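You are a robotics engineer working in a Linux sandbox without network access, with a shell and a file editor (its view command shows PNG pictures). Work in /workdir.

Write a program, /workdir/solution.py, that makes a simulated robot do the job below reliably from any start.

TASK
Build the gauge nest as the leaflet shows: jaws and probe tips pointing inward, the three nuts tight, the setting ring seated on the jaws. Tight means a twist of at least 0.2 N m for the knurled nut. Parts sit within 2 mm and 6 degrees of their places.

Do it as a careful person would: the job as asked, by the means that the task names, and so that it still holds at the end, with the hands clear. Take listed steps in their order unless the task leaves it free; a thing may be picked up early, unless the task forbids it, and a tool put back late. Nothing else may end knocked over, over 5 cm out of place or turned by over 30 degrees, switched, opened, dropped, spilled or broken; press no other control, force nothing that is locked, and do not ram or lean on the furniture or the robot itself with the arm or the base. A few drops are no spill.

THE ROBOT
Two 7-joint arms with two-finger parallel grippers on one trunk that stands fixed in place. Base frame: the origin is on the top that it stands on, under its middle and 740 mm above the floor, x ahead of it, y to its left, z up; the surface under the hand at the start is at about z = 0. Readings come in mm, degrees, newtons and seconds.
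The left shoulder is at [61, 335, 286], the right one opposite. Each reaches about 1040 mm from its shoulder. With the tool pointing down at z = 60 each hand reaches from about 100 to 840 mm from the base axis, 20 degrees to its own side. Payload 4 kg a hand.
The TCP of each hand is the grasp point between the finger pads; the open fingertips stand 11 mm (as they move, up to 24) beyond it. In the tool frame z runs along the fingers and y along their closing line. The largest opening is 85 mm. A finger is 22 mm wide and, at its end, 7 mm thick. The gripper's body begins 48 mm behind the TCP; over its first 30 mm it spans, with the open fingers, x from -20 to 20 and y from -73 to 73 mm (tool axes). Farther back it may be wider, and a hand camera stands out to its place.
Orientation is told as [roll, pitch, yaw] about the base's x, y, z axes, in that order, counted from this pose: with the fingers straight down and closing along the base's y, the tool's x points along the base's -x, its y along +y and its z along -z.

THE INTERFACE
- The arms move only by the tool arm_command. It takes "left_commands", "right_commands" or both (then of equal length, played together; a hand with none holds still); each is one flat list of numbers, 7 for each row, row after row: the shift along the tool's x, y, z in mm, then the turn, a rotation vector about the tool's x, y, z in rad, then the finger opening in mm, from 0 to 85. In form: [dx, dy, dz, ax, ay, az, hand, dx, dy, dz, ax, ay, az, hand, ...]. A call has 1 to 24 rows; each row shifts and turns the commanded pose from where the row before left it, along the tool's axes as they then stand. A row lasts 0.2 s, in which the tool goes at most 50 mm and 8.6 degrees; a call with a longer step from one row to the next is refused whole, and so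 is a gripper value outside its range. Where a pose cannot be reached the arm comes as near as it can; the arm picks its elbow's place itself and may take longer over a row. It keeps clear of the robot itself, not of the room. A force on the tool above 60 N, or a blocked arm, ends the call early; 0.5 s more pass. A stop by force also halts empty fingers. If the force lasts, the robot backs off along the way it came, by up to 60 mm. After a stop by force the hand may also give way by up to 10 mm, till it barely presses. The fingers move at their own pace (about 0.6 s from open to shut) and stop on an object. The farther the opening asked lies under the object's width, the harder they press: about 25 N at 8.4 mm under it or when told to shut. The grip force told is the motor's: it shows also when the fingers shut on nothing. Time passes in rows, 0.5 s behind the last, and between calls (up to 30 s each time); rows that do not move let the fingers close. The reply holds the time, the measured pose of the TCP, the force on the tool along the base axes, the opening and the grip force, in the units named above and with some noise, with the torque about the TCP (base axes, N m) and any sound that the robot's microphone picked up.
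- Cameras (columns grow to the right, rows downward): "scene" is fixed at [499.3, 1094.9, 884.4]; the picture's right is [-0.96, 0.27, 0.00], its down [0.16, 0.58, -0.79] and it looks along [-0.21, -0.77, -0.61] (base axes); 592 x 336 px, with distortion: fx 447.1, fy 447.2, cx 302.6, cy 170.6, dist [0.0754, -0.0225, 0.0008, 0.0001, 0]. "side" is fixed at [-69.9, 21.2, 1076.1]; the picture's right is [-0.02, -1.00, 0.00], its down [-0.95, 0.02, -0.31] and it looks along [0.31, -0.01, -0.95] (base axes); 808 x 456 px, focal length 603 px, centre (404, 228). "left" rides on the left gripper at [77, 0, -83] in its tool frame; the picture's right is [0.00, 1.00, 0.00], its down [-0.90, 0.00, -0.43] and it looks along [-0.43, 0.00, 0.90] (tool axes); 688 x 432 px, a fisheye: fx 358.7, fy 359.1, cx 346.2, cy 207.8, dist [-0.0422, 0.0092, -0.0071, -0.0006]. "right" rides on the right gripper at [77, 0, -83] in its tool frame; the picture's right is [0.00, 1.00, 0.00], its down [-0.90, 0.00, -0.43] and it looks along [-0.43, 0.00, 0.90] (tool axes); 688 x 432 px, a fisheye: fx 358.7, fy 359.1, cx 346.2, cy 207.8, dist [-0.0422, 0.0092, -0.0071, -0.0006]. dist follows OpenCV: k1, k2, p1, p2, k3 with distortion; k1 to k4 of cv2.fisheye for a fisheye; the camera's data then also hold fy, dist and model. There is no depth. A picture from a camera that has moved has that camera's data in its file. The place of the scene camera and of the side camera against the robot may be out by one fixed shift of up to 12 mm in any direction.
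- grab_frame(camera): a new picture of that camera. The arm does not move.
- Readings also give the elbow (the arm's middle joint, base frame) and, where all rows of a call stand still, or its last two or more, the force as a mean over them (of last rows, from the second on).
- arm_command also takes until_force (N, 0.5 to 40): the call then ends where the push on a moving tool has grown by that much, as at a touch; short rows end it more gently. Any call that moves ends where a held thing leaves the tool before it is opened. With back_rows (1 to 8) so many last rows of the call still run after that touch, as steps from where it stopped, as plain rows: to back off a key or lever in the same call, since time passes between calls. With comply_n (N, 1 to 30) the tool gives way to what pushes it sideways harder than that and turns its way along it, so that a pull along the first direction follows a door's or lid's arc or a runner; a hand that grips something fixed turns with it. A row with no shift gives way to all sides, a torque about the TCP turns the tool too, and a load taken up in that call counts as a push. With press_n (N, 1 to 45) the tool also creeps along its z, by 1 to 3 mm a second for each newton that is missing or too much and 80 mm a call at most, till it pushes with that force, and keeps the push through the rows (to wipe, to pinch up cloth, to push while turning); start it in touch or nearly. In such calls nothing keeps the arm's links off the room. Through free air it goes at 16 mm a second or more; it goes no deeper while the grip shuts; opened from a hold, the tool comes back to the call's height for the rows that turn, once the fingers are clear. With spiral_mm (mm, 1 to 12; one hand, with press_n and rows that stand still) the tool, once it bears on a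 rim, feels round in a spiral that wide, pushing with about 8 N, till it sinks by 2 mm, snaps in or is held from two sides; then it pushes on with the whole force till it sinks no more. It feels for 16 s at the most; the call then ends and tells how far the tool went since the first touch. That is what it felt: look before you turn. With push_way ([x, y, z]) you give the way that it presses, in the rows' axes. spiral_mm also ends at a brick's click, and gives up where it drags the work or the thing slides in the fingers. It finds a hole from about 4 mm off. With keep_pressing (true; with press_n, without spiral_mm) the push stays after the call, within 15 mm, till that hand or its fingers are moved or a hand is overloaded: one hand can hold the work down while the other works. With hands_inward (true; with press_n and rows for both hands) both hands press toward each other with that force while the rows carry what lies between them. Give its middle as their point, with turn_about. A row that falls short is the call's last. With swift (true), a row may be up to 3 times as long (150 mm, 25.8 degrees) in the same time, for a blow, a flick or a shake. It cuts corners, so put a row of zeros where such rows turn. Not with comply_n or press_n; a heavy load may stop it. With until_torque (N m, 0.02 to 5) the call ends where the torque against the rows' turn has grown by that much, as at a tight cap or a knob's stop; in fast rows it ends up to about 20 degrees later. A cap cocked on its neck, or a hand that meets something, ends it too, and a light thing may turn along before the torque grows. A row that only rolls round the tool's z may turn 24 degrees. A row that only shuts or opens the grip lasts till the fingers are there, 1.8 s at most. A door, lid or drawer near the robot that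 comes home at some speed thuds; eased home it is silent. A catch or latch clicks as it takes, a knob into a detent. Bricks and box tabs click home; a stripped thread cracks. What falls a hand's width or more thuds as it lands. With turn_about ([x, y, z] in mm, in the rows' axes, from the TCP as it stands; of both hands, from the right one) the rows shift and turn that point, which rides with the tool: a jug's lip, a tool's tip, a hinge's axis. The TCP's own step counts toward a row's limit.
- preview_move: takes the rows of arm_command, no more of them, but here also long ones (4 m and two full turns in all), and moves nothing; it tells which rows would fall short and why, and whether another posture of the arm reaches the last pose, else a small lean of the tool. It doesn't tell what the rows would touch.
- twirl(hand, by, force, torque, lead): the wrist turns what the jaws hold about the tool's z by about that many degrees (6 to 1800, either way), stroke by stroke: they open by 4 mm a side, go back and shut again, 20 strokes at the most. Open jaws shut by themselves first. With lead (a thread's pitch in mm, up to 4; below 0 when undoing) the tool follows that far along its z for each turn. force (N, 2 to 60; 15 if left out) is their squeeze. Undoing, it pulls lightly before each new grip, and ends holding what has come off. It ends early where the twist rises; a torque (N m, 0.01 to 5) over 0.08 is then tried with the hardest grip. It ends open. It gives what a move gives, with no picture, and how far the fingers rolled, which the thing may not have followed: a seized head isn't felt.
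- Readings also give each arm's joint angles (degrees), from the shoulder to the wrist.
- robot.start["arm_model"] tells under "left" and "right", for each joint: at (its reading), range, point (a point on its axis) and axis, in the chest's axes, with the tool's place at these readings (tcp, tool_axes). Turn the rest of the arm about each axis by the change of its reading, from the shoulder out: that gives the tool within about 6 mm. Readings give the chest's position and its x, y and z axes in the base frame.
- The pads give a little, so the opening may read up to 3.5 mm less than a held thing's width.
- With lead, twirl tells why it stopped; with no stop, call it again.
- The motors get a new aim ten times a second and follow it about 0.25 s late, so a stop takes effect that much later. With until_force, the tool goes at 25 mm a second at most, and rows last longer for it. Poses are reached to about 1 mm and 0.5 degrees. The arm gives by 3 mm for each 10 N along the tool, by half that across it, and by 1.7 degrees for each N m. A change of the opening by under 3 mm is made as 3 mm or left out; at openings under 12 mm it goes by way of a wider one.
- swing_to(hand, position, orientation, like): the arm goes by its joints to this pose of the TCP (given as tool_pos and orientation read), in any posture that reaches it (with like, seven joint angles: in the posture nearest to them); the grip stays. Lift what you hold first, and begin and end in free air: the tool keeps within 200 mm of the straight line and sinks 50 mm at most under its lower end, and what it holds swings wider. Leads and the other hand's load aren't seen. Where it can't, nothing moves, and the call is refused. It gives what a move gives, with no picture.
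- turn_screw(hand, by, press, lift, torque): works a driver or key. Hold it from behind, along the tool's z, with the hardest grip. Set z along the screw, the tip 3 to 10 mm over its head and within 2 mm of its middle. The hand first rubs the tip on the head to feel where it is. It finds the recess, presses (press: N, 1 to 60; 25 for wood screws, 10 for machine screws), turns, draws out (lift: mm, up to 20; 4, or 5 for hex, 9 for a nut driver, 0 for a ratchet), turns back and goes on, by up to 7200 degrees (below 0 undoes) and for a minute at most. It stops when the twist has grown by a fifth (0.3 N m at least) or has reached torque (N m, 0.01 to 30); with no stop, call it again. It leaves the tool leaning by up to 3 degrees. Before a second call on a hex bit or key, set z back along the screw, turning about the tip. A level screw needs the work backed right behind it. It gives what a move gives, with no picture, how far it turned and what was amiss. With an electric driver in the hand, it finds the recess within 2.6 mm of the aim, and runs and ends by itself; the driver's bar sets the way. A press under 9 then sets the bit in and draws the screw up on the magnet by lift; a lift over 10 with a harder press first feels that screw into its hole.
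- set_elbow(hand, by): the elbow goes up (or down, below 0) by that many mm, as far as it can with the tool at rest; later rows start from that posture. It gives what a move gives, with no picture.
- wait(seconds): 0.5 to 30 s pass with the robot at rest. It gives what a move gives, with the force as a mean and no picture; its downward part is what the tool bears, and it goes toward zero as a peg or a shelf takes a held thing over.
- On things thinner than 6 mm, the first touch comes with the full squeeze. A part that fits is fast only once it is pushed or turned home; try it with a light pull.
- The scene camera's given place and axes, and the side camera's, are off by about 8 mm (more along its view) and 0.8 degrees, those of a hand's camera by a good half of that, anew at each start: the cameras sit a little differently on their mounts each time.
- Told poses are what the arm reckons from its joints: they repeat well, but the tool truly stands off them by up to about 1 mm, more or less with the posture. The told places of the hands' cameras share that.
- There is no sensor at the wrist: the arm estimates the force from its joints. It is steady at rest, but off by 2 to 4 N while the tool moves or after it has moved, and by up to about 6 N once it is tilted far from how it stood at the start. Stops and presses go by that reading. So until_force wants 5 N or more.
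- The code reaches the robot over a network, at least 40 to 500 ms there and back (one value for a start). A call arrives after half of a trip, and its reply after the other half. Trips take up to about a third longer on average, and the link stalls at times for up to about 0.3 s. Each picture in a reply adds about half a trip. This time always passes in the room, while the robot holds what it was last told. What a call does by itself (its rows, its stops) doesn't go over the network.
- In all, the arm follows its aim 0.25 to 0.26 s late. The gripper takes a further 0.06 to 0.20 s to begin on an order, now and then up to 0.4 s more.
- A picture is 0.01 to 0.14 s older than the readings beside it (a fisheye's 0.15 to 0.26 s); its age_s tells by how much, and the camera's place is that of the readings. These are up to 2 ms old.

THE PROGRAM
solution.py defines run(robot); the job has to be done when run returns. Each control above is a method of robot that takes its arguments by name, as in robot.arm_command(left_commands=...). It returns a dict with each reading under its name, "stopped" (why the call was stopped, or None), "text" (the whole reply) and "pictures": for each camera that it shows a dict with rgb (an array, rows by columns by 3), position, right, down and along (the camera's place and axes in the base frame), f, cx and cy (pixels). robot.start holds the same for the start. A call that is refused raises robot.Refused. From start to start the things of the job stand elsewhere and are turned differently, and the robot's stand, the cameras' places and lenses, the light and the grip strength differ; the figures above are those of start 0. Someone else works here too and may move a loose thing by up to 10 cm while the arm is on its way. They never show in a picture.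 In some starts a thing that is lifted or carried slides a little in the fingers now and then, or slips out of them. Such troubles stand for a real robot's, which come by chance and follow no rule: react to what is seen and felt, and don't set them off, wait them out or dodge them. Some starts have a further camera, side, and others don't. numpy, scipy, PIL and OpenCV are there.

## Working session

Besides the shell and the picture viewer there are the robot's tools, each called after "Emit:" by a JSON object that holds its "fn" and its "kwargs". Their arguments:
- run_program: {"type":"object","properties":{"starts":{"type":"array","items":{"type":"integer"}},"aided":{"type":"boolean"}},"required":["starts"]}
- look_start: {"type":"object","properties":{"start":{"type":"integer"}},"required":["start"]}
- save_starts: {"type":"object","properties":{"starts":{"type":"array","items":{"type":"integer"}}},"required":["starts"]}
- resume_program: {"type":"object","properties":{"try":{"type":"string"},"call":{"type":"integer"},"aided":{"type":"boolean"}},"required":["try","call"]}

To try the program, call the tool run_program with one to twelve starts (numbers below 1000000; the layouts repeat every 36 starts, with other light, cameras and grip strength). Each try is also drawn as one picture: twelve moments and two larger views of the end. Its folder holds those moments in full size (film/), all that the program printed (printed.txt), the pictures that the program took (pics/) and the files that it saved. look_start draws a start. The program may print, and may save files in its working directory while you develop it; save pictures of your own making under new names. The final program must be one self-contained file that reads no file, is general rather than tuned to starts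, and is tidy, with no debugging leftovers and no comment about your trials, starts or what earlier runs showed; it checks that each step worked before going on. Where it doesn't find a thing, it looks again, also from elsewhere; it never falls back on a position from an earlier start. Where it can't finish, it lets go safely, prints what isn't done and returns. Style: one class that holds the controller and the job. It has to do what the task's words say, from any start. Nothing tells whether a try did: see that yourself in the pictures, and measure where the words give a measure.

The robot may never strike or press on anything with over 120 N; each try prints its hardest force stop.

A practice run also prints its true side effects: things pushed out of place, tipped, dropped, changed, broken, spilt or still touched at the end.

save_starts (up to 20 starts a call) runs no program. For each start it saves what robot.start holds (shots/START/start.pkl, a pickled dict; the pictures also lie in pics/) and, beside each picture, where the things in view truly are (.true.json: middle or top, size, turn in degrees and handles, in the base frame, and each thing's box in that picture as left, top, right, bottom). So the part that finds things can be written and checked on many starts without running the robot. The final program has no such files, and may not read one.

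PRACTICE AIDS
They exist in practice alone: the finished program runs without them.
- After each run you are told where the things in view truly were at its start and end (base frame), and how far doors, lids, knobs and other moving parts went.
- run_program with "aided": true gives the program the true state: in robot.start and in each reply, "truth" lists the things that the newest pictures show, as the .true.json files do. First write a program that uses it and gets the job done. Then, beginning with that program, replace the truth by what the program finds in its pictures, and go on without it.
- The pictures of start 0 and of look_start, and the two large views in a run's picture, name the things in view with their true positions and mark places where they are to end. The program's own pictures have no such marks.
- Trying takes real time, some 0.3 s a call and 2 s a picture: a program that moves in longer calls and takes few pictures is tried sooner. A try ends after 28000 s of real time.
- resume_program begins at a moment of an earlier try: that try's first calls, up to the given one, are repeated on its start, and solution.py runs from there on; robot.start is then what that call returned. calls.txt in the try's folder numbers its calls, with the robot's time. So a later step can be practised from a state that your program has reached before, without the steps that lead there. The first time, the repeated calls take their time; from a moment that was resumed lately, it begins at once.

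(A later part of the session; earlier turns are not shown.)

```bash
cd /workdir && cat src/a_head.py src/f_find.py
```

```text
"""Builds the gauge nest: jaws, nuts, cradles, probes and the setting ring, in the leaflet's order.

Lengths are in mm and poses are 4 x 4 matrices, in the base frame unless a name says otherwise.
The hand cameras are calibrated on the nest plate; parts are found by colour and located by
fitting edge models; arm postures are planned against a model of the bench.
"""
import collections
import heapq
import itertools
from types import SimpleNamespace as Record

import cv2
import numpy as np
from scipy.spatial import ConvexHull
from scipy.spatial.transform import Rotation

HANDS = ('left', 'right')
X, Y, Z = np.eye(3)


# ---------------------------------------------------------------- poses

def shift(x=0.0, y=0.0, z=0.0):
    pose = np.eye(4)
    pose[:3, 3] = x, y, z
    return pose


def turn(axis, degrees):
    pose = np.eye(4)
    pose[:3, :3] = cv2.Rodrigues(np.asarray(axis, float) * np.radians(degrees))[0]
    return pose


def nudge(six):
    """The pose of a shift (mm) and a rotation vector (degrees)."""
    return shift(*six[:3]) @ turn(six[3:], 1.0)


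def inverse(pose):
    out = np.eye(4)
    out[:3, :3] = pose[:3, :3].T
    out[:3, 3] = -pose[:3, :3].T @ pose[:3, 3]
    return out


def carry(pose, points):
    return np.asarray(points, float) @ pose[:3, :3].T + pose[:3, 3]


def rotation_between(a, b):
    """Rotation vector (degrees, in a's axes) that takes pose a to pose b."""
    return np.degrees(Rotation.from_matrix(a[:3, :3].T @ b[:3, :3]).as_rotvec())


def angle_between(a, b):
    return float(np.linalg.norm(rotation_between(a, b)))


def distance(a, b):
    return float(np.linalg.norm(a[:3, 3] - b[:3, 3]))


def heading(pose):
    return float(np.degrees(np.arctan2(pose[1, 0], pose[0, 0])))


def unit(v):
    return v / np.maximum(np.linalg.norm(v, axis=-1, keepdims=True), 1e-9)


def ramp(values, zero, one):
    return np.clip((values - zero) / (one - zero), 0, 1)


DOWN = turn(Y, 180)          # the tool pointing straight down, at orientation [0, 0, 0]


# ---------------------------------------------------------------- colours

def chroma_of(view):
    """For each pixel: how green and how blue it is, whatever its brightness."""
    light = np.log(cv2.GaussianBlur(view.image, (0, 0), 0.8) + 4)
    return light @ np.array([[-0.7, 1.0, -0.3], [-1.0, 0.0, 1.0]], np.float32).T


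def bench_tint(view):
    """The bench's chroma in this camera: that of the greenest large surface in a wide view."""
    chroma = chroma_of(view)[(view.image.mean(2) > 25) & ~view.clipped]
    counts, greens, blues = np.histogram2d(*chroma.T, bins=120, range=((-0.3, 0.3), (-0.8, 0.8)))
    counts = cv2.GaussianBlur(counts, (0, 0), 1.5)
    peaks = np.argwhere((counts == cv2.dilate(counts, np.ones((7, 7)))) & (counts > 0.08 * counts.max()))
    green, blue = peaks[peaks[:, 0].argmax()]
    return np.array([greens[green:green + 2].mean(), blues[blue:blue + 2].mean()], np.float32)


def colours_of(view, tint):
    """For each pixel, from 0 to 1: how much it looks like the bench and like each of the parts' colours."""
    green, blue = cv2.split(chroma_of(view) - tint)
    bench = ramp(green, -0.055, -0.03) * ramp(green, 0.09, 0.06) * ramp(np.abs(blue), 0.16, 0.1)
    return {'bench': bench * ramp(view.image.mean(2), 8, 16) * ~view.clipped,
            'brass': ramp(blue, -0.35, -0.7) * ramp(green, -0.6, -0.4) * ramp(green, 0.3, 0.15),
            'blue': ramp(blue, 0.25, 0.6),
            'green': ramp(green, 0.08, 0.2) * ramp(blue, 0.15, 0.0),
            'grey': ramp(green, -0.03, -0.055) * ramp(np.abs(blue + 0.04), 0.3, 0.2)}


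def open_pixels(view):
    """Which pixels the gripper and the robot's own body leave free."""
    height, width = view.clipped.shape
    px = np.dstack(np.meshgrid(np.arange(1.5, width, 4), np.arange(1.5, height, 4)))
    points = on_level(view, px, 0.0).reshape(-1, 3)
    free = in_picture(view, px, 1) & ~hidden(points, view.pose[:3, 3], view.screens).reshape(px.shape[:2])
    return cv2.resize(free.astype(np.float32), (width, height), interpolation=cv2.INTER_LINEAR)


def seen_on_map(view):
    """Which cells of the map the view shows well, and which it shows to be bare bench."""
    px, rays = project(view, MAP_POINTS), view.pose[:3, 3] - MAP_POINTS
    ranges = np.linalg.norm(rays, axis=-1)
    shown = in_picture(view, px) & (sample(view.free, px) > 0.9) & (rays[..., 2] > 0.55 * ranges)
    bench = cv2.morphologyEx(view.colours['bench'], cv2.MORPH_OPEN, np.ones((5, 5)))
    return shown & (ranges < 580) & (rays[..., 2] > 0.68 * ranges), shown & (sample(bench, px) > 0.5)


def round_kernel(inner, outer, cell):
    reach = int(outer / cell)
    radius = cell * np.hypot(*np.mgrid[-reach:reach + 1, -reach:reach + 1])
    inside = (radius >= inner) & (radius <= outer)
    return (inside / inside.sum()).astype(np.float32)


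def find_plate(views, seen, bare):
    """The place of the large disc with bare bench around it whose rim a view bears out, or None."""
    disc = cv2.filter2D((seen & ~bare).astype(np.float32), -1, round_kernel(0, PLATE_RADIUS - 6, CELL))
    rim = cv2.filter2D(bare.astype(np.float32), -1, round_kernel(PLATE_RADIUS + 4, PLATE_RADIUS + 30, CELL))
    for middle in MAP_POINTS[(disc + rim == cv2.dilate(disc + rim, square(100))) & (disc > 0.8) & (rim > 0.5)]:
        for view in views:
            x, support = fit_edges(lambda x: [(view, PLATE_RIM, shift(*middle + x))], (10, 10, 10), (20, 12, 8, 5, 3, 2))
            if support > 0.6 and seen_edges(view, PLATE_RIM, shift(*middle + x)).share > 0.6:
                return shift(*(middle + x)[:2])
    return None


# ---------------------------------------------------------------- finding parts

# For each kind: its colour, the place on it that this colour marks, the radii between which the colour
# shows and those between which it does not, its axis if it is round, and the ways it can lie.
KINDS = {
    'jaw': Record(count=3, fair=0.75, colour='grey', mark=(0, 0, 9), inner=(0, 11), outer=(33, 43), axis=None,
                  rests=[np.eye(4), turn(X, 90), turn(X, -90), turn(Y, -18) @ turn(X, 180), turn(Y, 90), turn(Y, -90)]),
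    'nut': Record(count=3, fair=0.78, colour='brass', mark=(0, 0, 7), inner=(0, 11), outer=(21, 29), axis=Z,
                  rests=[np.eye(4), turn(Y, 180), turn(Y, 90)]),
    'cradle': Record(count=3, fair=0.72, colour='blue', mark=(0, 0, 14), inner=(0, 14), outer=(42, 52), axis=None,
                     rests=[np.eye(4), turn(X, 90), turn(X, 180), turn(Y, 90)]),
    'probe': Record(count=3, fair=0.42, colour='green', mark=(-31, 0, 0), inner=(0, 4), outer=(11, 16), axis=X,
                    rests=[np.eye(4)]),
    'ring': Record(count=1, fair=0.55, colour='grey', mark=(0, 0, 13), inner=(31, 41), outer=(54, 64), axis=Z,
                   rests=[np.eye(4)])}


SURE, DOUBTFUL = 0.8, 0.6          # scores


def new_part(kind, pose, score=1.0, views=()):
    """A part: where it is, how well and in which views it was seen, its seat, and whether it is tight there."""
    return Record(kind=kind, pose=pose, score=score, views=list(views), seat=None, tight=False)


def corners_of(kind, pose):
    return carry(pose, np.vstack(SHAPES[kind].corners))


def lowest(kind, pose):
    return corners_of(kind, pose)[:, 2].min()


def grounded(kind, rest):
    return shift(z=-lowest(kind, rest)) @ rest


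def middle_of(kind, pose):
    corners = np.vstack(SHAPES[kind].corners)
    return carry(pose, (corners.min(0) + corners.max(0)) / 2)


def off_plate(plate, points):
    """Distance from the plate's rim; below zero on the plate."""
    return np.linalg.norm(points[..., :2] - plate[:2, 3], axis=-1) - PLATE_RADIUS


def levelled(kind, pose):
    """The same place of a round part that lies on its side, told with its y level."""
    axis = KINDS[kind].axis
    if axis is None or abs(pose[2, :3] @ axis) > 0.8:
        return pose
    return min((pose @ turn(axis, roll) for roll in range(360)), key=lambda p: 9 * abs(p[2, 1]) - p[2, 2])


def shade_of(part):
    """The cells that a part covers, or hides in its last view."""
    corners, shade = corners_of(part.kind, part.pose), np.zeros(MAP_SIZE, np.uint8)
    if part.views:
        eye = part.views[-1].pose[:3, 3]
        corners = np.vstack([corners, eye + (corners - eye) * eye[2] / (eye[2] - corners[:, 2:])])
    fill(shade, corners, 1)
    return cv2.dilate(shade, square(14)) > 0


def marks_in(view, kind, plate, region):
    """Pixels where a patch of this kind's colour and size stands out, the clearest first."""
    near = np.abs(MAP_POINTS[..., :2] - view.pose[:2, 3]).max(-1) < 1.3 * view.pose[2, 3]
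    window = np.ix_(near.any(1), near.any(0))
    points, traits = MAP_POINTS[window], KINDS[kind]
    px = project(view, points)
    shown = in_picture(view, px) * sample(view.free, px)
    colour = sample(view.colours[traits.colour], px)
    if traits.colour == 'grey':
        light = np.clip(40 * np.log(sample(view.image, px).mean(-1) + 4), 0, 255).astype(np.uint8)
        unlike = ramp(np.abs(light - cv2.medianBlur(light, 35).astype(np.float32)), 4, 14)
        colour *= np.where(off_plate(plate, on_level(view, px, PLATE_TOP)) < 2, unlike, 1)

    def mean_between(radii):
        kernel = round_kernel(*radii, CELL)
        return cv2.filter2D(colour * shown, -1, kernel) / np.maximum(cv2.filter2D(shown, -1, kernel), 0.6)
    contrast = cv2.GaussianBlur(mean_between(traits.inner) - mean_between(traits.outer), (0, 0), 1.0)
    peaks = (contrast == cv2.dilate(contrast, square(30))) & (contrast > 0.3) & (shown > 0.9) & region[window]
    return px[peaks][np.argsort(-contrast[peaks])]


def edge_maps(view):
    """For eight directions: how near each pixel lies to an image edge across that direction."""
    if not hasattr(view, 'edges'):
        gx, gy = (cv2.Sobel(view.image, -1, *order, scale=0.125) for order in ((1, 0), (0, 1)))
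        gain = 80 / (12 + cv2.blur(view.image.mean(2), (5, 5)))
        slopes = [gain * np.linalg.norm(gx * float(np.cos(a)) + gy * float(np.sin(a)), axis=2)
                  for a in np.arange(8) * np.pi / 8]
        slack = np.ones((max(int(2.2 * view.focal[0] / view.pose[2, 3]) | 1, 1),) * 2)
        view.edges = np.array([cv2.blur(cv2.dilate(ramp(slopes[k] - 0.7 * slopes[k - 4], 1.5, 9), slack), (3, 3))
                               for k in range(8)], np.float16)
    return view.edges


def inner_points(shape):
    return np.vstack([c.mean(0) + 0.6 * (c[::max(len(c) // 8, 1)] - c.mean(0)) for c in shape.corners])


def guesses_at(view, kind, px, level, rest):
    """Poses of a part that rests in this way at this level with its mark near this pixel, each with a rough score."""
    shape, traits, maps, found = SHAPES[kind], KINDS[kind], edge_maps(view), []
    limit = np.array(maps.shape[:0:-1]) - 1
    scale = view.focal[0] / np.linalg.norm(on_level(view, px, level) - view.pose[:3, 3])
    steps = np.unique(np.round(np.linspace(-1, 1, 21) * scale * (4 if kind == 'probe' else 13)).astype(int))
    slides, inner = np.array(list(itertools.product(steps, steps))), inner_points(shape)
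    upright = traits.axis is not None and abs(carry(rest, traits.axis)[2]) > 0.9
    for yaw in [0] if upright else range(0, 360, 6 if kind == 'probe' else 10):
        pose = shift(z=level) @ turn(Z, yaw) @ grounded(kind, rest)
        mark = carry(pose, traits.mark)
        edges = seen_edges(view, shape, shift(*on_level(view, px, mark[2]) - mark) @ pose)
        if edges.share < 0.5:
            continue
        bins = np.round(np.arctan2(*edges.normals.T[::-1]) * 8 / np.pi).astype(int) % 8
        at = np.clip(np.round(edges.px).astype(int)[:, None] + slides, 0, limit)
        scores = maps[bins[:, None], at[..., 1], at[..., 0]].mean(0, np.float32)
        body = project(view, carry(pose, inner) + on_level(view, px, mark[2]) - mark)
        scores *= 1 - sample(view.colours['bench'], body[:, None] + slides).mean(0)
        found.append((scores.max(), shift(*on_level(view, px + slides[scores.argmax()], mark[2]) - mark) @ pose))
    return sorted(found, key=lambda guess: -guess[0])


def silhouette(view, shape, pose):
    mask = np.zeros(view.clipped.shape, np.uint8)
    for corners in shape.corners:
        px = np.clip(project(view, carry(pose, corners)), -2000, 2000)
        cv2.fillConvexPoly(mask, cv2.convexHull(np.round(16 * px).astype(np.int32)), 1, shift=4)
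    return mask


def outline_score(view, kind, pose, plate):
    """How well a part's colour fills its silhouette, with the bench or the plate around it."""
    body = silhouette(view, SHAPES[kind], pose)
    band = np.ones((2 * max(round(2.5 * view.focal[0] / distance(view.pose, pose)), 2) + 1,) * 2)
    near = cv2.dilate(body, band)
    around = (cv2.dilate(near, band) > near) & (view.free > 0.5)
    inside = (cv2.erode(body, np.ones((3, 3))) > 0) & (view.free > 0.5)
    if not inside.any() or not around.any():
        return 0.0
    colour = 1 - view.colours['bench'] if kind == 'probe' else view.colours[KINDS[kind].colour]
    ground = np.maximum(view.colours['bench'], silhouette(view, PLATE_RIM, plate))
    return float(ramp(np.maximum(colour, view.clipped)[inside].mean(), 0.4, 0.85) * ramp(ground[around].mean(), 0.2, 0.5))


def lacks_mark(views, kind, pose):
    """Whether the views show the place of a part's mark, but none of them its colour there."""
    mark = carry(pose, [KINDS[kind].mark])
    colours = [sample(cv2.blur(view.colours[KINDS[kind].colour], (5, 5)), project(view, mark))[0] for view in views
               if in_picture(view, project(view, mark))[0] and not hidden(mark, view.pose[:3, 3], view.screens)[0]]
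    return max(colours, default=1.0) < 0.2


def fit_part(views, kind, pose, plate, flat=True, reaches=(4, 3, 2, 2)):
    """Refines a part's pose, on its level or in all ways; gives it with a score, which is 1 for a fair match."""
    middle, shape = middle_of(kind, pose), SHAPES[kind]

    def placed(x):
        six = [x[0], x[1], 0, 0, 0, x[2]] if flat else x
        return shift(*middle) @ nudge(six) @ shift(*-middle) @ pose
    spread = (4, 4, 8) if flat else (4, 4, 4, 10, 10, 10)
    x, support = fit_edges(lambda x: [(view, shape, placed(x)) for view in views], spread, reaches)
    if kind == 'nut' and pose[2, 2] < -0.7:          # only its boss tells an upturned nut from an upright one
        support *= 1.35 if max(edge_support(view, NUT_BOSS, placed(x)) for view in views) > 0.18 else 0.6
    outline = np.mean([outline_score(view, kind, placed(x), plate) for view in views])
    shown = max(seen_edges(view, shape, placed(x)).share for view in views)
    return placed(x), float(support * outline * ramp(shown, 0.3, 0.9)) / KINDS[kind].fair


def fit_propped(views, kind, pose, plate):
    """The best pose and score for a part that may lean on something or lie on top of it."""
    middle = middle_of(kind, pose)
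    ray = views[-1].pose[:3, 3] - middle
    starts = [shift(*middle + rise * ray / ray[2]) @ turn(axis, 1) @ shift(*-middle) @ pose
              for rise in (0, 7, 15, 25) for axis in (0 * X, 18 * X, -18 * X, 18 * Y, -18 * Y)]
    fits = [fit_part(views, kind, start, plate, False, (7, 5, 3, 2, 2)) for start in starts]
    pose, score = max(fits, key=lambda fit: fit[1] * (lowest(kind, fit[0]) > -3))
    return levelled(kind, shift(z=max(-lowest(kind, pose), 0)) @ pose), score


def fit_resting(view, kind, px, plate, rests):
    """The best pose and score for a part that rests on the bench or the plate with its mark near this pixel."""
    off = off_plate(plate, on_level(view, px, PLATE_TOP))
    levels = [0.0] * int(off > -15) + [PLATE_TOP] * int(off < 15)
    fits = [fit_part([view], kind, pose, plate) for level in levels for rest in rests
            for score, pose in guesses_at(view, kind, px, level, rest)[:3]
            if score > 0.25 and outline_score(view, kind, pose, plate) > 0]
    return max(fits, key=lambda fit: fit[1], default=(None, 0.0))


def parts_in(view, kind, plate, region, fallen=False):
    """What looks like parts of this kind in a region of the map."""
    rests = KINDS[kind].rests[:None if fallen else 1]
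    fits = [fit_resting(view, kind, px, plate, rests) for px in marks_in(view, kind, plate, region)[:10]]
    return [new_part(kind, pose, score, [view]) for pose, score in fits if score > 0]


def lie_alike(kind, a, b):
    """Whether two poses put a part in the same place with the same side up."""
    axis = KINDS[kind].axis
    tilt = np.linalg.norm(a[2, :3] - b[2, :3]) if axis is None else np.linalg.norm((a - b)[:3, :3] @ axis)
    return tilt < 0.14 and np.linalg.norm(middle_of(kind, a) - middle_of(kind, b)) < 3.5
```

```bash
cd /workdir && cat src/h_stock.py src/i_job.py
```

```text
    # ---- keeping track of the parts

    def loose(self, kind=None):
        return [part for part in self.parts if part.seat is None and kind in (None, part.kind)]

    def free_seats(self, kind):
        taken = [part.seat for part in self.parts if part.kind == kind]
        return [seat for seat in range(KINDS[kind].count) if seat not in taken]

    def missing(self, score=0.0):
        """The kinds of which not all parts are known with this score."""
        return [kind for kind in KINDS
                if sum(part.kind == kind and part.score >= score for part in self.parts) < KINDS[kind].count]

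    def forget(self, part):
        self.parts = [other for other in self.parts if other is not part]

    def rivals(self, find, others):
        """Those of the others that show at the same place as a find, in its view."""
        view = find.views[-1]

        def spot(part):
            return project(view, middle_of(part.kind, part.pose))
        reach = 11 * view.focal[0] / distance(view.pose, find.pose)
        return [other for other in others if other.kind == find.kind and np.linalg.norm(spot(other) - spot(find)) < reach]

    def enter(self, find):
        """Lists a find unless a better one is listed in its place; of each kind only the best are kept."""
        rivals = self.rivals(find, self.parts)
        if find.score < DOUBTFUL or (find.score < SURE and self.rivals(find, self.phantoms)):
            return
        if any(rival.seat is not None or rival.score > find.score for rival in rivals):
            return
        for rival in rivals:
            self.forget(rival)
        self.parts.append(find)
        if len(self.loose(find.kind)) > len(self.free_seats(find.kind)):
            self.forget(min(self.loose(find.kind), key=lambda part: part.score))

    def finds_in(self, view, kinds, fallen):
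        region = cv2.morphologyEx(self.bare.astype(np.uint8), cv2.MORPH_CLOSE, square(100))
        region = (cv2.dilate(region, square(40 * fallen)) > 0) | (off_plate(self.plate, MAP_POINTS) < 0)
        return [find for kind in kinds for find in parts_in(view, kind, self.plate, region, fallen)]

    def take_stock(self, view, kinds, fallen=False):
        for find in self.finds_in(view, kinds, fallen):
            self.enter(find)
        self.update_relief()

    def refine(self, part, view):
        """Locates a part anew with one more view; it may turn out to rest otherwise, or to lean on something."""
        kind, traits, views = part.kind, KINDS[part.kind], [*part.views[-2:], view]
        pose, score = fit_part([view], kind, part.pose, self.plate, reaches=(8, 5, 3, 2, 2))
        leaning = not any(np.linalg.norm(pose[2] - (shift(z=level) @ grounded(kind, rest))[2]) < 0.1
                          for level in (0, PLATE_TOP) for rest in traits.rests)
        if score < 1.05 or leaning or kind == 'nut':
            px = project(view, carry(pose if score >= DOUBTFUL else part.pose, traits.mark))
            resting, merit = fit_resting(view, kind, px, self.plate, traits.rests)
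            if merit > max(score + (-0.1 if leaning else 0.04), DOUBTFUL) and (score < DOUBTFUL or not lie_alike(kind, pose, resting)):
                pose, score = resting, merit
        if len(views) > 1 and self.relief_without(part)[cells_of(corners_of(kind, pose))][:, 6].any():
            propped, merit = fit_propped(views, kind, pose if score >= DOUBTFUL else part.pose, self.plate)
            if merit > max(fit_part(views, kind, pose, self.plate)[1] + 0.08, DOUBTFUL) and not lie_alike(kind, pose, propped):
                pose, score = propped, merit
        if score >= DOUBTFUL:
            part.pose, part.views = pose, views
        part.score = score

    def survey(self, fallen=False):
        """Looks over the bench, from the plate outward, until all parts and their surroundings have been seen."""
        points, tried = MAP_POINTS[::10, ::10], np.zeros(MAP_SIZE, bool)[::10, ::10]
        shoulder = self.arms[self.hand].shoulder
        within = np.linalg.norm(points[..., :2] - shoulder[:2], axis=-1) < 830
        within &= ~np.any([off_solid(points + 5 * Z, pillar) < 10 for pillar in self.pillars], axis=0)
        for _ in range(20):
            near_bench = cv2.dilate(self.bare.astype(np.uint8), square(100))[::10, ::10] > 0
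            wanted = within & near_bench & (points[..., 0] > 0) & ~self.seen[::10, ::10] & ~tried
            if not self.missing(SURE):
                wanted &= np.any([np.linalg.norm(points - part.pose[:3, 3], axis=-1) < 170 for part in self.parts], 0)
            crowd = cv2.GaussianBlur(wanted.astype(np.float32), (0, 0), 5) * wanted
            if crowd.max() < 0.06:
                return
            focus = self.plate[:3, 3] - 200 * Y if self.calibrated else shoulder * [1, 0.5, 0] + 250 * X
            crowd *= (crowd >= 0.06) / (150 + np.linalg.norm(points - focus, axis=-1)) ** 2
            point = points[np.unravel_index(crowd.argmax(), crowd.shape)]
            tried |= np.linalg.norm(points - point, axis=-1) < 70
            views = list(filter(None, [self.inspect(point, 430)]))
            if not self.calibrated:
                self.views += views
                views = self.views if self.locate_plate() else []
            for view in views:
                if view.hand in self.calibrated:
                    self.take_stock(view, self.missing(SURE) if fallen else KINDS, fallen)

    def locate_plate(self):
        self.plate = find_plate(self.views, self.seen, self.bare)
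        self.update_relief()
        if self.plate is not None and not self.calibrate():
            self.plate = None
            self.update_relief()
        return self.plate is not None

    def search(self):
        """Looks for missing parts: from several sides where one was lost, then all over the bench with each hand."""
        views = []
        for reach in () if self.lost_at is None else (270, 270, 400, 400):
            views += filter(None, [self.inspect(self.lost_at, reach, views)])
            if len(views) < 2:
                continue
            self.check_free_seats(views[:2])
            kinds = self.missing(SURE)
            for view, other in itertools.permutations(views[-2:]):
                for find in self.finds_in(view, kinds, True):
                    if find.score > 0.3 and not self.rivals(find, [part for part in self.parts if part.score >= SURE]):
                        self.refine(find, other)
                        self.enter(find)
            self.update_relief()
            if not self.missing(SURE):
                return
        for hand in (self.hand, HANDS[self.hand == 'left']):
            if self.missing():
                self.use(hand)
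                self.seen[:] = False
                self.survey(fallen=True)
        if self.missing():
            raise Setback('not found: a ' + ', a '.join(self.missing()))

    def seat_score(self, part, views):
        """How well the views show a part in its very place; None if they do not show that place."""
        views, shape = [self.screened(view, part) for view in views], SHAPES[part.kind]
        if max(seen_edges(view, shape, part.pose).share for view in views) < 0.35:
            return None
        x, support = fit_edges(lambda x: [(view, shape, part.pose @ nudge(x)) for view in views],
                               (2, 2, 2, 3, 3, 3), (4, 3, 2, 2))
        if part.kind == 'probe' and lacks_mark(views, 'probe', part.pose @ nudge(x)):
            return 0.0
        return support * (np.linalg.norm(x[:3]) < 3.5 and np.linalg.norm(x[3:]) < 6)

    def sits(self, part, views):
        score = self.seat_score(part, views)
        return score is None or score > 0.48

    def check_free_seats(self, views):
        """Lists missing parts that turn out to have dropped right into their seats."""
        for kind in self.missing():
            for seat, stand in itertools.product(self.free_seats(kind), (NUT_START, 3, 0) if kind == 'nut' else (0,)):
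                part = new_part(kind, shift(z=stand) @ self.plate @ seats_of(kind)[seat])
                if kind in self.missing() and seat in self.free_seats(kind) and (self.seat_score(part, views) or 0) > 0.58:
                    part.seat = seat
                    self.parts.append(part)

    def review(self):
        """Checks the fitted parts from two sides, unless a nut holds them; one that has moved counts as lost there."""
        views, clamped = [], [part.seat for part in self.parts if part.tight]
        for _ in range(2):
            views += filter(None, [self.inspect(self.plate[:3, 3], 290, views)])
        for part in self.parts:
            fast = part.kind in ('jaw', 'nut') and part.seat in clamped
            if views and part.seat is not None and not fast and not self.sits(part, views):
                self.give_up_on(part, f'a {part.kind} has left its seat')
        self.reviewed = True

    def give_up_on(self, part, reason):
        self.forget(part)
        self.lost_at = part.pose[:3, 3] * [1, 1, 0]
        raise Setback(reason)

    # ---- planning grasps

    def misses_on(self, part):
        """The tool poses of the tries that failed on a part where it lies now."""
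        middle = middle_of(part.kind, part.pose)
        return [tool for place, tool in self.misses if np.linalg.norm(place - middle) < 15]

    def note_miss(self, part, tool):
        self.misses.append((middle_of(part.kind, part.pose), tool))

    def repeats(self, part, tool):
        return sum(distance(tool, miss) < 12 and angle_between(tool, miss) < 35 for miss in self.misses_on(part))

    def pick_plan(self, hand, part, grasp):
        goal = grasp.pose @ grasp.hold
        found = self.posture(hand, hover_over(goal), goal)
        if found is None:
            return None
        neighbours = [solid for other in self.parts if other is not part and 12 < distance(other.pose, part.pose) < 80
                      for solid in moved_solids(other.pose, SHAPES[other.kind].solids)]
        unseen = hidden(corners_of(part.kind, part.pose), (hover_over(goal) @ self.mount[hand])[:3, 3], neighbours).mean()
        return Record(hand=hand, part=part, grasp=grasp, joints=found.joints,
                      cost=found.cost + grasp.cost + 200 * unseen + 150 * self.repeats(part, goal))

    def seat_plan(self, hand, kind, hold, seats):
        """The handiest way for a hand to bring a part in this hold to one of the seats, or None."""
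        plans = []
        for seat, yaw in itertools.product(seats, FITS[kind].turns):
            place = seats_of(kind)[seat] @ turn(Z, yaw)
            goal = self.plate @ place @ hold
            strokes = [goal @ turn(Z, 0.65 * way * STROKE) for way in (-1, 1) if kind == 'nut']
            if found := self.posture(hand, shift(z=HOVER) @ goal, goal, *strokes):
                plans.append(Record(hand=hand, seat=seat, place=place, joints=found.joints, cost=found.cost))
        return cheapest(plans)

    def fitting_plan(self, parts):
        """The handiest way to pick up one of the parts and fit it in the same grasp, or None."""
        choices = [(part, fitting_grasps(part.kind, part.pose, self.relief_without(part))) for part in parts]
        plans, seatings = [], {}
        for hand in (self.hand, HANDS[self.hand == 'left']):
            for part, grasp in ((part, grasp) for part, grasps in choices for grasp in grasps):
                if (hand, grasp.rank) not in seatings:
                    seatings[hand, grasp.rank] = self.seat_plan(hand, part.kind, grasp.hold, self.free_seats(part.kind))
                if seatings[hand, grasp.rank] and (plan := self.pick_plan(hand, part, grasp)):
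                    plan.seating = seatings[hand, grasp.rank]
                    plan.cost += plan.seating.cost + 60 * (hand != self.hand)
                    plans.append(plan)
            if plans and cheapest(plans).cost < 120:
                break
        return cheapest(plans)

    def moving_plan(self, parts):
        """The handiest way to pick up one of the parts and set it down where it is better placed, or None."""
        plans = []
        for part in parts:
            grasps = moving_grasps(part.kind, part.pose, self.relief_without(part))
            for hand in HANDS:
                alike = collections.defaultdict(list)
                for grasp in grasps:
                    found = alike[grasp.rank, turns_from_upright(grasp.rest)]
                    if len(found) < 5 and sum(map(bool, alike.values())) < 8:
                        found += filter(None, [self.pick_plan(hand, part, grasp)])
                plans += map(cheapest, filter(None, alike.values()))
        best, least = None, np.inf
        for plan in sorted(plans, key=lambda plan: plan.cost)[:16]:
            cost = plan.cost + 40 * (plan.hand != self.hand)
            if cost < least and (place := self.staging(plan.hand, plan.part, plan.grasp)):
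                turning = turns_from_upright(plan.grasp.rest) < turns_from_upright(plan.part.pose)
                cost += 0 if place.handy else 150 if turning else np.inf
                best, least = (plan, cost) if cost < least else (best, least)
        return best

    def free_places(self, hand, part, grasp):
        """Places on the bench where a hand can set a part down in this grasp, near and easy ones first."""
        relief, points = self.relief_without(part)[::10, ::10], MAP_POINTS[::10, ::10]
        free = (relief[..., 15] == 0) & (off_trunk(points + 100 * Z) > 110)
        spots, walled = points[free], np.clip(relief[free][:, -1] - 40.0, 0, 150)
        awkward = {h: 4 * np.maximum(np.abs(np.linalg.norm(spots[:, :2] - self.arms[h].shoulder[:2], axis=1) - 500) - 150, 0)
                   for h in HANDS}
        fitters = [h for h in HANDS if any(self.seat_plan(h, part.kind, way.hold, self.free_seats(part.kind))
                                           for way in FITS[part.kind].holds[:2])]
        costs = (np.linalg.norm(spots - part.pose[:3, 3], axis=1) + np.linalg.norm(spots - self.plate[:3, 3], axis=1)
                 + 4 * walled + awkward[hand] + np.min([awkward[h] + 150 * (h != hand) for h in fitters or HANDS], axis=0))
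        while costs.min(initial=np.inf) < 2000:
            spot, places = spots[costs.argmin()], []
            costs[np.linalg.norm(spots - spot, axis=1) < 60] = np.inf
            for yaw in range(0, 360, 30):
                pose = shift(*spot) @ turn(Z, yaw) @ grasp.rest
                goal = shift(z=grasp.drop) @ pose @ grasp.hold
                if found := self.posture(hand, shift(z=HOVER) @ goal, goal):
                    places.append(Record(pose=pose, goal=goal, joints=found.joints, cost=found.cost))
            yield from sorted(places, key=lambda place: place.cost)[:2]

    def is_handy(self, part, was):
        """Whether a part, once moved from where it was, could be fitted, or else be turned toward upright."""
        kind, turns, relief, tried = part.kind, turns_from_upright(part.pose), self.relief_without(was), set()
< truncated lines 265-286 >
... drag_plan(self, part):
        """A way to press on top of a part that cannot be grasped and draw it into the open, or None."""
        relief, plans = self.relief_without(part), []
        for way, touch in itertools.product(drag_ways(part.kind, part.pose, relief), touches(part.kind, part.pose, relief)):
            end = shift(*way.line) @ touch.tool
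            for hand in HANDS:
                if found := self.posture(hand, shift(z=HOVER) @ touch.tool, touch.tool, end, margin=5):
                    plans.append(Record(hand=hand, part=part, start=touch.tool, end=end, joints=found.joints,
                                        cost=found.cost + way.cost + touch.cost + 150 * self.repeats(part, touch.tool)))
        return cheapest(plans)

    # ---- handling parts

    def drag(self, plan):
        """Draws a part along under the shut fingers; it is looked for anew afterwards."""
        self.use(plan.hand)
        self.note_miss(plan.part, plan.start)
        self.grip(0)
        self.travel(plan.joints, shift(z=HOVER) @ plan.start)
        self.move(shift(z=15) @ plan.start)
        self.move(shift(z=-8) @ plan.start, step=4, until_force=6)
        here, line = self.aim[self.hand], (plan.end - plan.start)[:3, 3]
        self.move(shift(*line) @ here, step=5, press_n=8, push_way=(-here[2, :3]).tolist())
        self.aim[self.hand] = self.tool(self.hand)
        self.lift(HOVER)
        self.grip(40)
        self.bare |= shade_of(plan.part)
        self.forget(plan.part)
        self.lost_at, self.reviewed = (plan.part.pose[:3, 3] + line / 2) * [1, 1, 0], False

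    def pick(self, plan):
        """Looks at the part from close by, grips it and lifts it."""
        part, grasp, kind = plan.part, plan.grasp, plan.part.kind
        self.use(plan.hand)
        self.note_miss(part, grasp.pose @ grasp.hold)
        self.grip(grasp.opening)
        self.travel(plan.joints, hover_over(grasp.pose @ grasp.hold))
        view, doubted = self.look(), part.score < SURE
        part.pose = grasp.pose
        self.refine(part, view)
        if part.score < (0.7 if doubted else DOUBTFUL):
            self.forget(part)
            self.phantoms.append(part)
            self.lost_at = self.lost_at if doubted else part.pose[:3, 3] * [1, 1, 0]
            self.take_stock(view, [kind])
            raise Setback(f'a {kind} is no longer where it was seen')
        goal = part.pose @ grasp.hold
        if (distance(part.pose, grasp.pose) > 8 or angle_between(part.pose, grasp.pose) > 10
                or finger_costs(self.relief_without(part), goal[None], grasp.width)[1][0] == np.inf):
            raise Setback(f'a {kind} lies otherwise than it seemed from afar')
        self.move(hover_over(goal, 0.6))
        if self.move(goal, step=5, until_force=8) or distance(goal, self.tool(self.hand)) > 3:
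            raise Setback(f'the fingers did not get down around a {kind}')
        self.grip(grasp.width - SQUEEZE)
        if abs(self.width(self.hand) - grasp.width) > 3.5:
            self.grip(grasp.opening)
            raise Setback(f'the fingers did not close on a {kind}')
        self.misses.pop()
        self.bare |= shade_of(part)
        self.forget(part)
        self.held = Record(**vars(grasp), kind=kind, part=part)
        self.update_relief()
        self.lift(HOVER)

    def release(self, pose, seat=None):
        held, self.held = self.held, None
        part = new_part(held.kind, pose)
        part.seat = seat
        self.parts.append(part)
        self.grip(held.width + 14)
        self.lift(HOVER)
        self.update_relief()
        return part

    def put_aside(self):
        """Sets the held part down on the bench."""
        place = self.staging(self.hand, self.held.part, self.held)
        if place is None:
            raise Setback(f'no free place for a {self.held.kind}')
        self.travel(place.joints, shift(z=HOVER) @ place.goal)
        self.move(shift(z=20) @ place.goal)
        self.move(place.goal, step=4, until_force=8)
        self.release(place.pose)

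    def measure_hold(self, view):
        """Finds how the part sits in the fingers now; one that has slid far has to be taken anew.

        One picture tells little of its distance, so for a small slide the likeliest place on its line of sight is taken.
        """
        held, shape, fair = self.held, SHAPES[self.held.kind], KINDS[self.held.kind].fair
        planned = inverse(FITS[held.kind].holds[held.rank].hold)
        best, middle = Record(support=0.0), middle_of(held.kind, planned)
        for pitch, along, down in itertools.product((0, -9, 9, -20, 20), (0, -4, 4), (0, 4, 8, 12, -4)):
            def placed(x):
                slide = nudge([along + x[0], x[1], down + x[2], 0, pitch + x[3], x[4]])
                return shift(*middle) @ slide @ shift(*-middle) @ planned
            x, support = fit_edges(lambda x: [(view, shape, view.tool @ placed(x))], (2, 0.5, 1.5, 2, 1), (7, 4, 3, 2, 2))
            if support > best.support + 0.03:
                best = Record(support=support, pose=placed(x))
            if best.support > 0.92 * fair:
                break
        if best.support < 0.6 * fair:
            raise Setback(f'a {held.kind} has slid out of its place in the fingers')
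        slide = middle_of(held.kind, best.pose) - middle
        if np.linalg.norm(slide) > 4.5 or angle_between(best.pose, planned) > 6:
            held.hold = inverse(best.pose)
            raise Setback(f'a {held.kind} has slid too far in the fingers')
        sight = unit(middle + slide - self.mount[self.hand][:3, 3])
        weighted = sight / np.square([0.8, 0.8, 1.2 + 0.4 * np.linalg.norm(slide)])
        held.hold = inverse(shift(*-sight * (weighted @ slide) / (weighted @ sight)) @ best.pose)

    def lower(self, goal):
        """Lets the held part down until it bears, feeling for the way in if it stands high; whether it is home."""
        def height():
            return self.tool(self.hand)[2, 3] - goal[2, 3]
        self.move(shift(z=-5) @ goal, step=4, until_force=8)
        for _ in range(2):
            if height() > FITS[self.held.kind].high:
                self.send([STILL] * 3, press_n=10, spiral_mm=2.5)
                self.aim[self.hand] = self.tool(self.hand)
        return -3 < height() <= FITS[self.held.kind].high

    def fit(self, seating):
        """Carries the held part to its seat, sets it in and checks it."""
        kind, place = self.held.kind, seating.place
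        stand = NUT_START if kind == 'nut' else 0.0
        self.travel(seating.joints, shift(z=HOVER) @ self.plate @ place @ self.held.hold)
        for _ in range(3):
            self.move(shift(z=FITS[kind].free + 14) @ self.plate @ place @ self.held.hold)
            view = self.look()
            self.measure_hold(view)
            view.screens += moved_solids(view.tool @ inverse(self.held.hold), SHAPES[kind].solids)
            seat = self.sight_plate(view) @ place
            self.move(shift(z=FITS[kind].free + 3) @ seat @ self.held.hold)
            if self.lower(shift(z=stand) @ seat @ self.held.hold):
                break
            self.lift(FITS[kind].free + 5)
        else:
            raise Setback(f'a {kind} does not go onto its seat')
        if kind == 'nut':
            self.move(shift(z=stand - 1.5) @ seat @ turn(Z, -12) @ self.held.hold)
        part = self.release(shift(z=stand) @ seat, seating.seat)
        self.reviewed &= kind != 'ring'
        if not self.sits(part, [self.look()]):
            self.give_up_on(part, f'a {kind} is not on its seat')

    def run_down(self, seat, hold, strokes):
        """Quick strokes on a nut, in a grip so light that it slips when the nut has come down."""
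        forward = [np.radians([0, 0, 0, 0, 0, STROKE / 7])] * 7
        steps, openings = [STILL, *forward, STILL, *np.negative(forward)], [NUT_WIDTH - 6] * 8 + [self.opening[self.hand]] * 8
        self.move(seat @ turn(Z, STROKE / 2) @ hold)
        for _ in range(strokes):
            if self.send(steps, openings, turn_about=inverse(hold)[:3, 3].tolist()):
                raise Setback('the fingers were stopped while turning a nut')

    def nip_up(self, seat, hold):
        """Slow strokes on a nut in a firm grip, with the twist read at each step there and back; whether it is tight."""
        def twists(angles):
            readings = []
            for angle in angles:
                self.move(seat @ turn(Z, angle) @ hold)
                readings.append(self.reading[self.hand + '_wrist_torque'][2])
            return readings
        idle, gripped, opening = [], [], self.opening[self.hand]
        for count in range(1, 11):
            idle += twists(range(-12, 21, 8))
            self.grip(NUT_WIDTH - SQUEEZE - 2)
            if abs(self.width(self.hand) - NUT_WIDTH) > 3.5:
                self.grip(opening)
                return False
            gripped.append(twists(range(16, -21, -4)))
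            self.grip(opening)
            twist = np.mean(gripped[-4:], 0) - np.mean(idle[-20:])
            if count >= 2 and twist.mean() < 0.05:
                return False
            if count >= 4 and np.convolve(twist, np.ones(3) / 3, 'valid').max() > TIGHT:
                return True
        return False

    def tighten(self, nut):
        """Runs a nut down and draws it tight; the pads take it off their middle, to have room beside the jaw's wall."""
        hold, hands = FITS['nut'].holds[0].hold, (self.hand, HANDS[self.hand == 'left'])
        plan = next(filter(None, (self.seat_plan(hand, 'nut', hold, [nut.seat]) for hand in hands)), None)
        if plan is None:
            raise Setback('no room to turn a nut')
        self.use(plan.hand)
        self.grip(NUT_WIDTH + 8)
        self.travel(plan.joints, shift(z=HOVER) @ self.plate @ plan.place @ hold)
        seat = self.sight_plate(self.look()) @ plan.place
        hold = shift(*plan.place[:3, :3].T @ unit(plan.place[:3, 3] * [1, 1, 0]) * 6 + 1.5 * Z) @ hold
        self.move(shift(z=20) @ seat @ hold)
        if self.move(seat @ hold, step=5, until_force=8):
            raise Setback('the fingers did not get down around a nut')
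        for strokes in (40, 3, 3, 5, 8):
            self.run_down(seat, hold, strokes)
            if self.nip_up(seat, hold):
                nut.pose, nut.tight = seat, True
                break
        self.lift(HOVER)
        if not self.sits(nut, [self.look()]) and not nut.tight:
            self.give_up_on(nut, 'a nut has left its stud')
        if not nut.tight:
            raise Setback('a nut does not draw tight')

    # ---- the job

    def get_bearings(self):
        """Raises both hands, then finds the plate and the parts."""
        for self.hand in HANDS:
            self.lift(max(330 - self.aim[self.hand][2, 3], 0))
        for hand in HANDS[::-1]:
            if not self.calibrated or self.missing(SURE):
                self.use(hand)
                self.survey()
        if not self.calibrated:
            self.seen[:] = False
            raise Setback('the nest plate was not found')
        self.parked[self.hand] = next(iter(self.parking(self.hand)), self.joints(self.hand))

    def advance(self, kind):
        """Fits a part of the kind that is due, or brings a part nearer to that; what lies on the plate goes first."""
        strays = [part for part in self.loose() if len(self.misses_on(part)) < 8
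                  and off_plate(self.plate, corners_of(part.kind, part.pose)).min() < -6]
        parts = strays or self.loose(kind)
        plan = self.fitting_plan(parts) if len(strays) < 2 and parts[0].kind == kind else None
        if plan is None or plan.cost > 300:
            plan = self.moving_plan(parts) or plan
        if plan is None or len(self.misses_on(plan.part)) >= 4:
            stuck = [part for part in parts if len(self.misses_on(part)) >= 2]
            if drag := cheapest(filter(None, map(self.drag_plan, stuck))):
                return self.drag(drag)
        if plan:
            self.pick(plan)
            return self.fit(plan.seating) if hasattr(plan, 'seating') else self.put_aside()
        for part in parts:
            if view := self.inspect(part.pose[:3, 3] * [1, 1, 0], 260, part.views):
                self.refine(part, view)
            self.note_miss(part, part.pose)
            if part.score < DOUBTFUL:
                self.give_up_on(part, f'a {part.kind} is no longer where it was seen')
        raise Setback(f'no way to grasp a {parts[0].kind}')

    def next_step(self):
        """Does what is due next; False when the nest is complete and checked."""
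        slack = [part for part in self.parts if part.kind == 'nut' and part.seat is not None and not part.tight]
        due = [kind for kind in KINDS if self.free_seats(kind)]
        if self.aim[self.hand][2, 3] < 90:
            self.grip(self.opening[self.hand])
            self.lift(105 - self.aim[self.hand][2, 3])
        if self.held:
            self.put_aside()
        elif not self.calibrated:
            self.get_bearings()
        elif self.missing():
            self.search()
        elif slack:
            self.tighten(slack[0])
        elif not self.reviewed and any(part.seat is not None for part in self.parts):
            self.review()
        elif due:
            self.reviewed = True
            self.advance(due[0])
        else:
            return False
        return True

    def not_done(self):
        todo = [f'{len(self.free_seats(kind))} x fit a {kind}' for kind in KINDS if self.free_seats(kind)]
        slack = KINDS['nut'].count - sum(part.tight for part in self.parts)
        return todo + [f'{slack} x tighten a nut'] * bool(slack)

    def stand_clear(self):
        """Lets go of what is still held, on whatever lies under it, and takes the hand away."""
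        try:
            if self.held:
                self.move(shift(z=-self.aim[self.hand][2, 3]) @ self.aim[self.hand], step=5, until_force=8)
                self.release(self.tool(self.hand) @ inverse(self.held.hold))
            self.lift(max(150 - self.aim[self.hand][2, 3], 0))
            self.park(self.hand)
        except (Setback, self.robot.Refused) as setback:
            print('While standing clear:', setback)

    def build(self):
        """Works on until the nest is complete, or until many steps in a row have brought it no further."""
        best = idle = 0
        while idle < 20:
            try:
                if not self.next_step():
                    break
            except (Setback, self.robot.Refused) as setback:
                print('Setback:', setback)
            done = sum((part.seat is not None) + part.tight for part in self.parts)
            idle += 1
            if done > best:
                best, idle, self.refused = done, 0, {hand: [] for hand in HANDS}
        self.stand_clear()
        print('Not done: ' + '; '.join(self.not_done()) if self.not_done() else 'The gauge nest is built.')


def run(robot):
    NestBuilder(robot).build()
```

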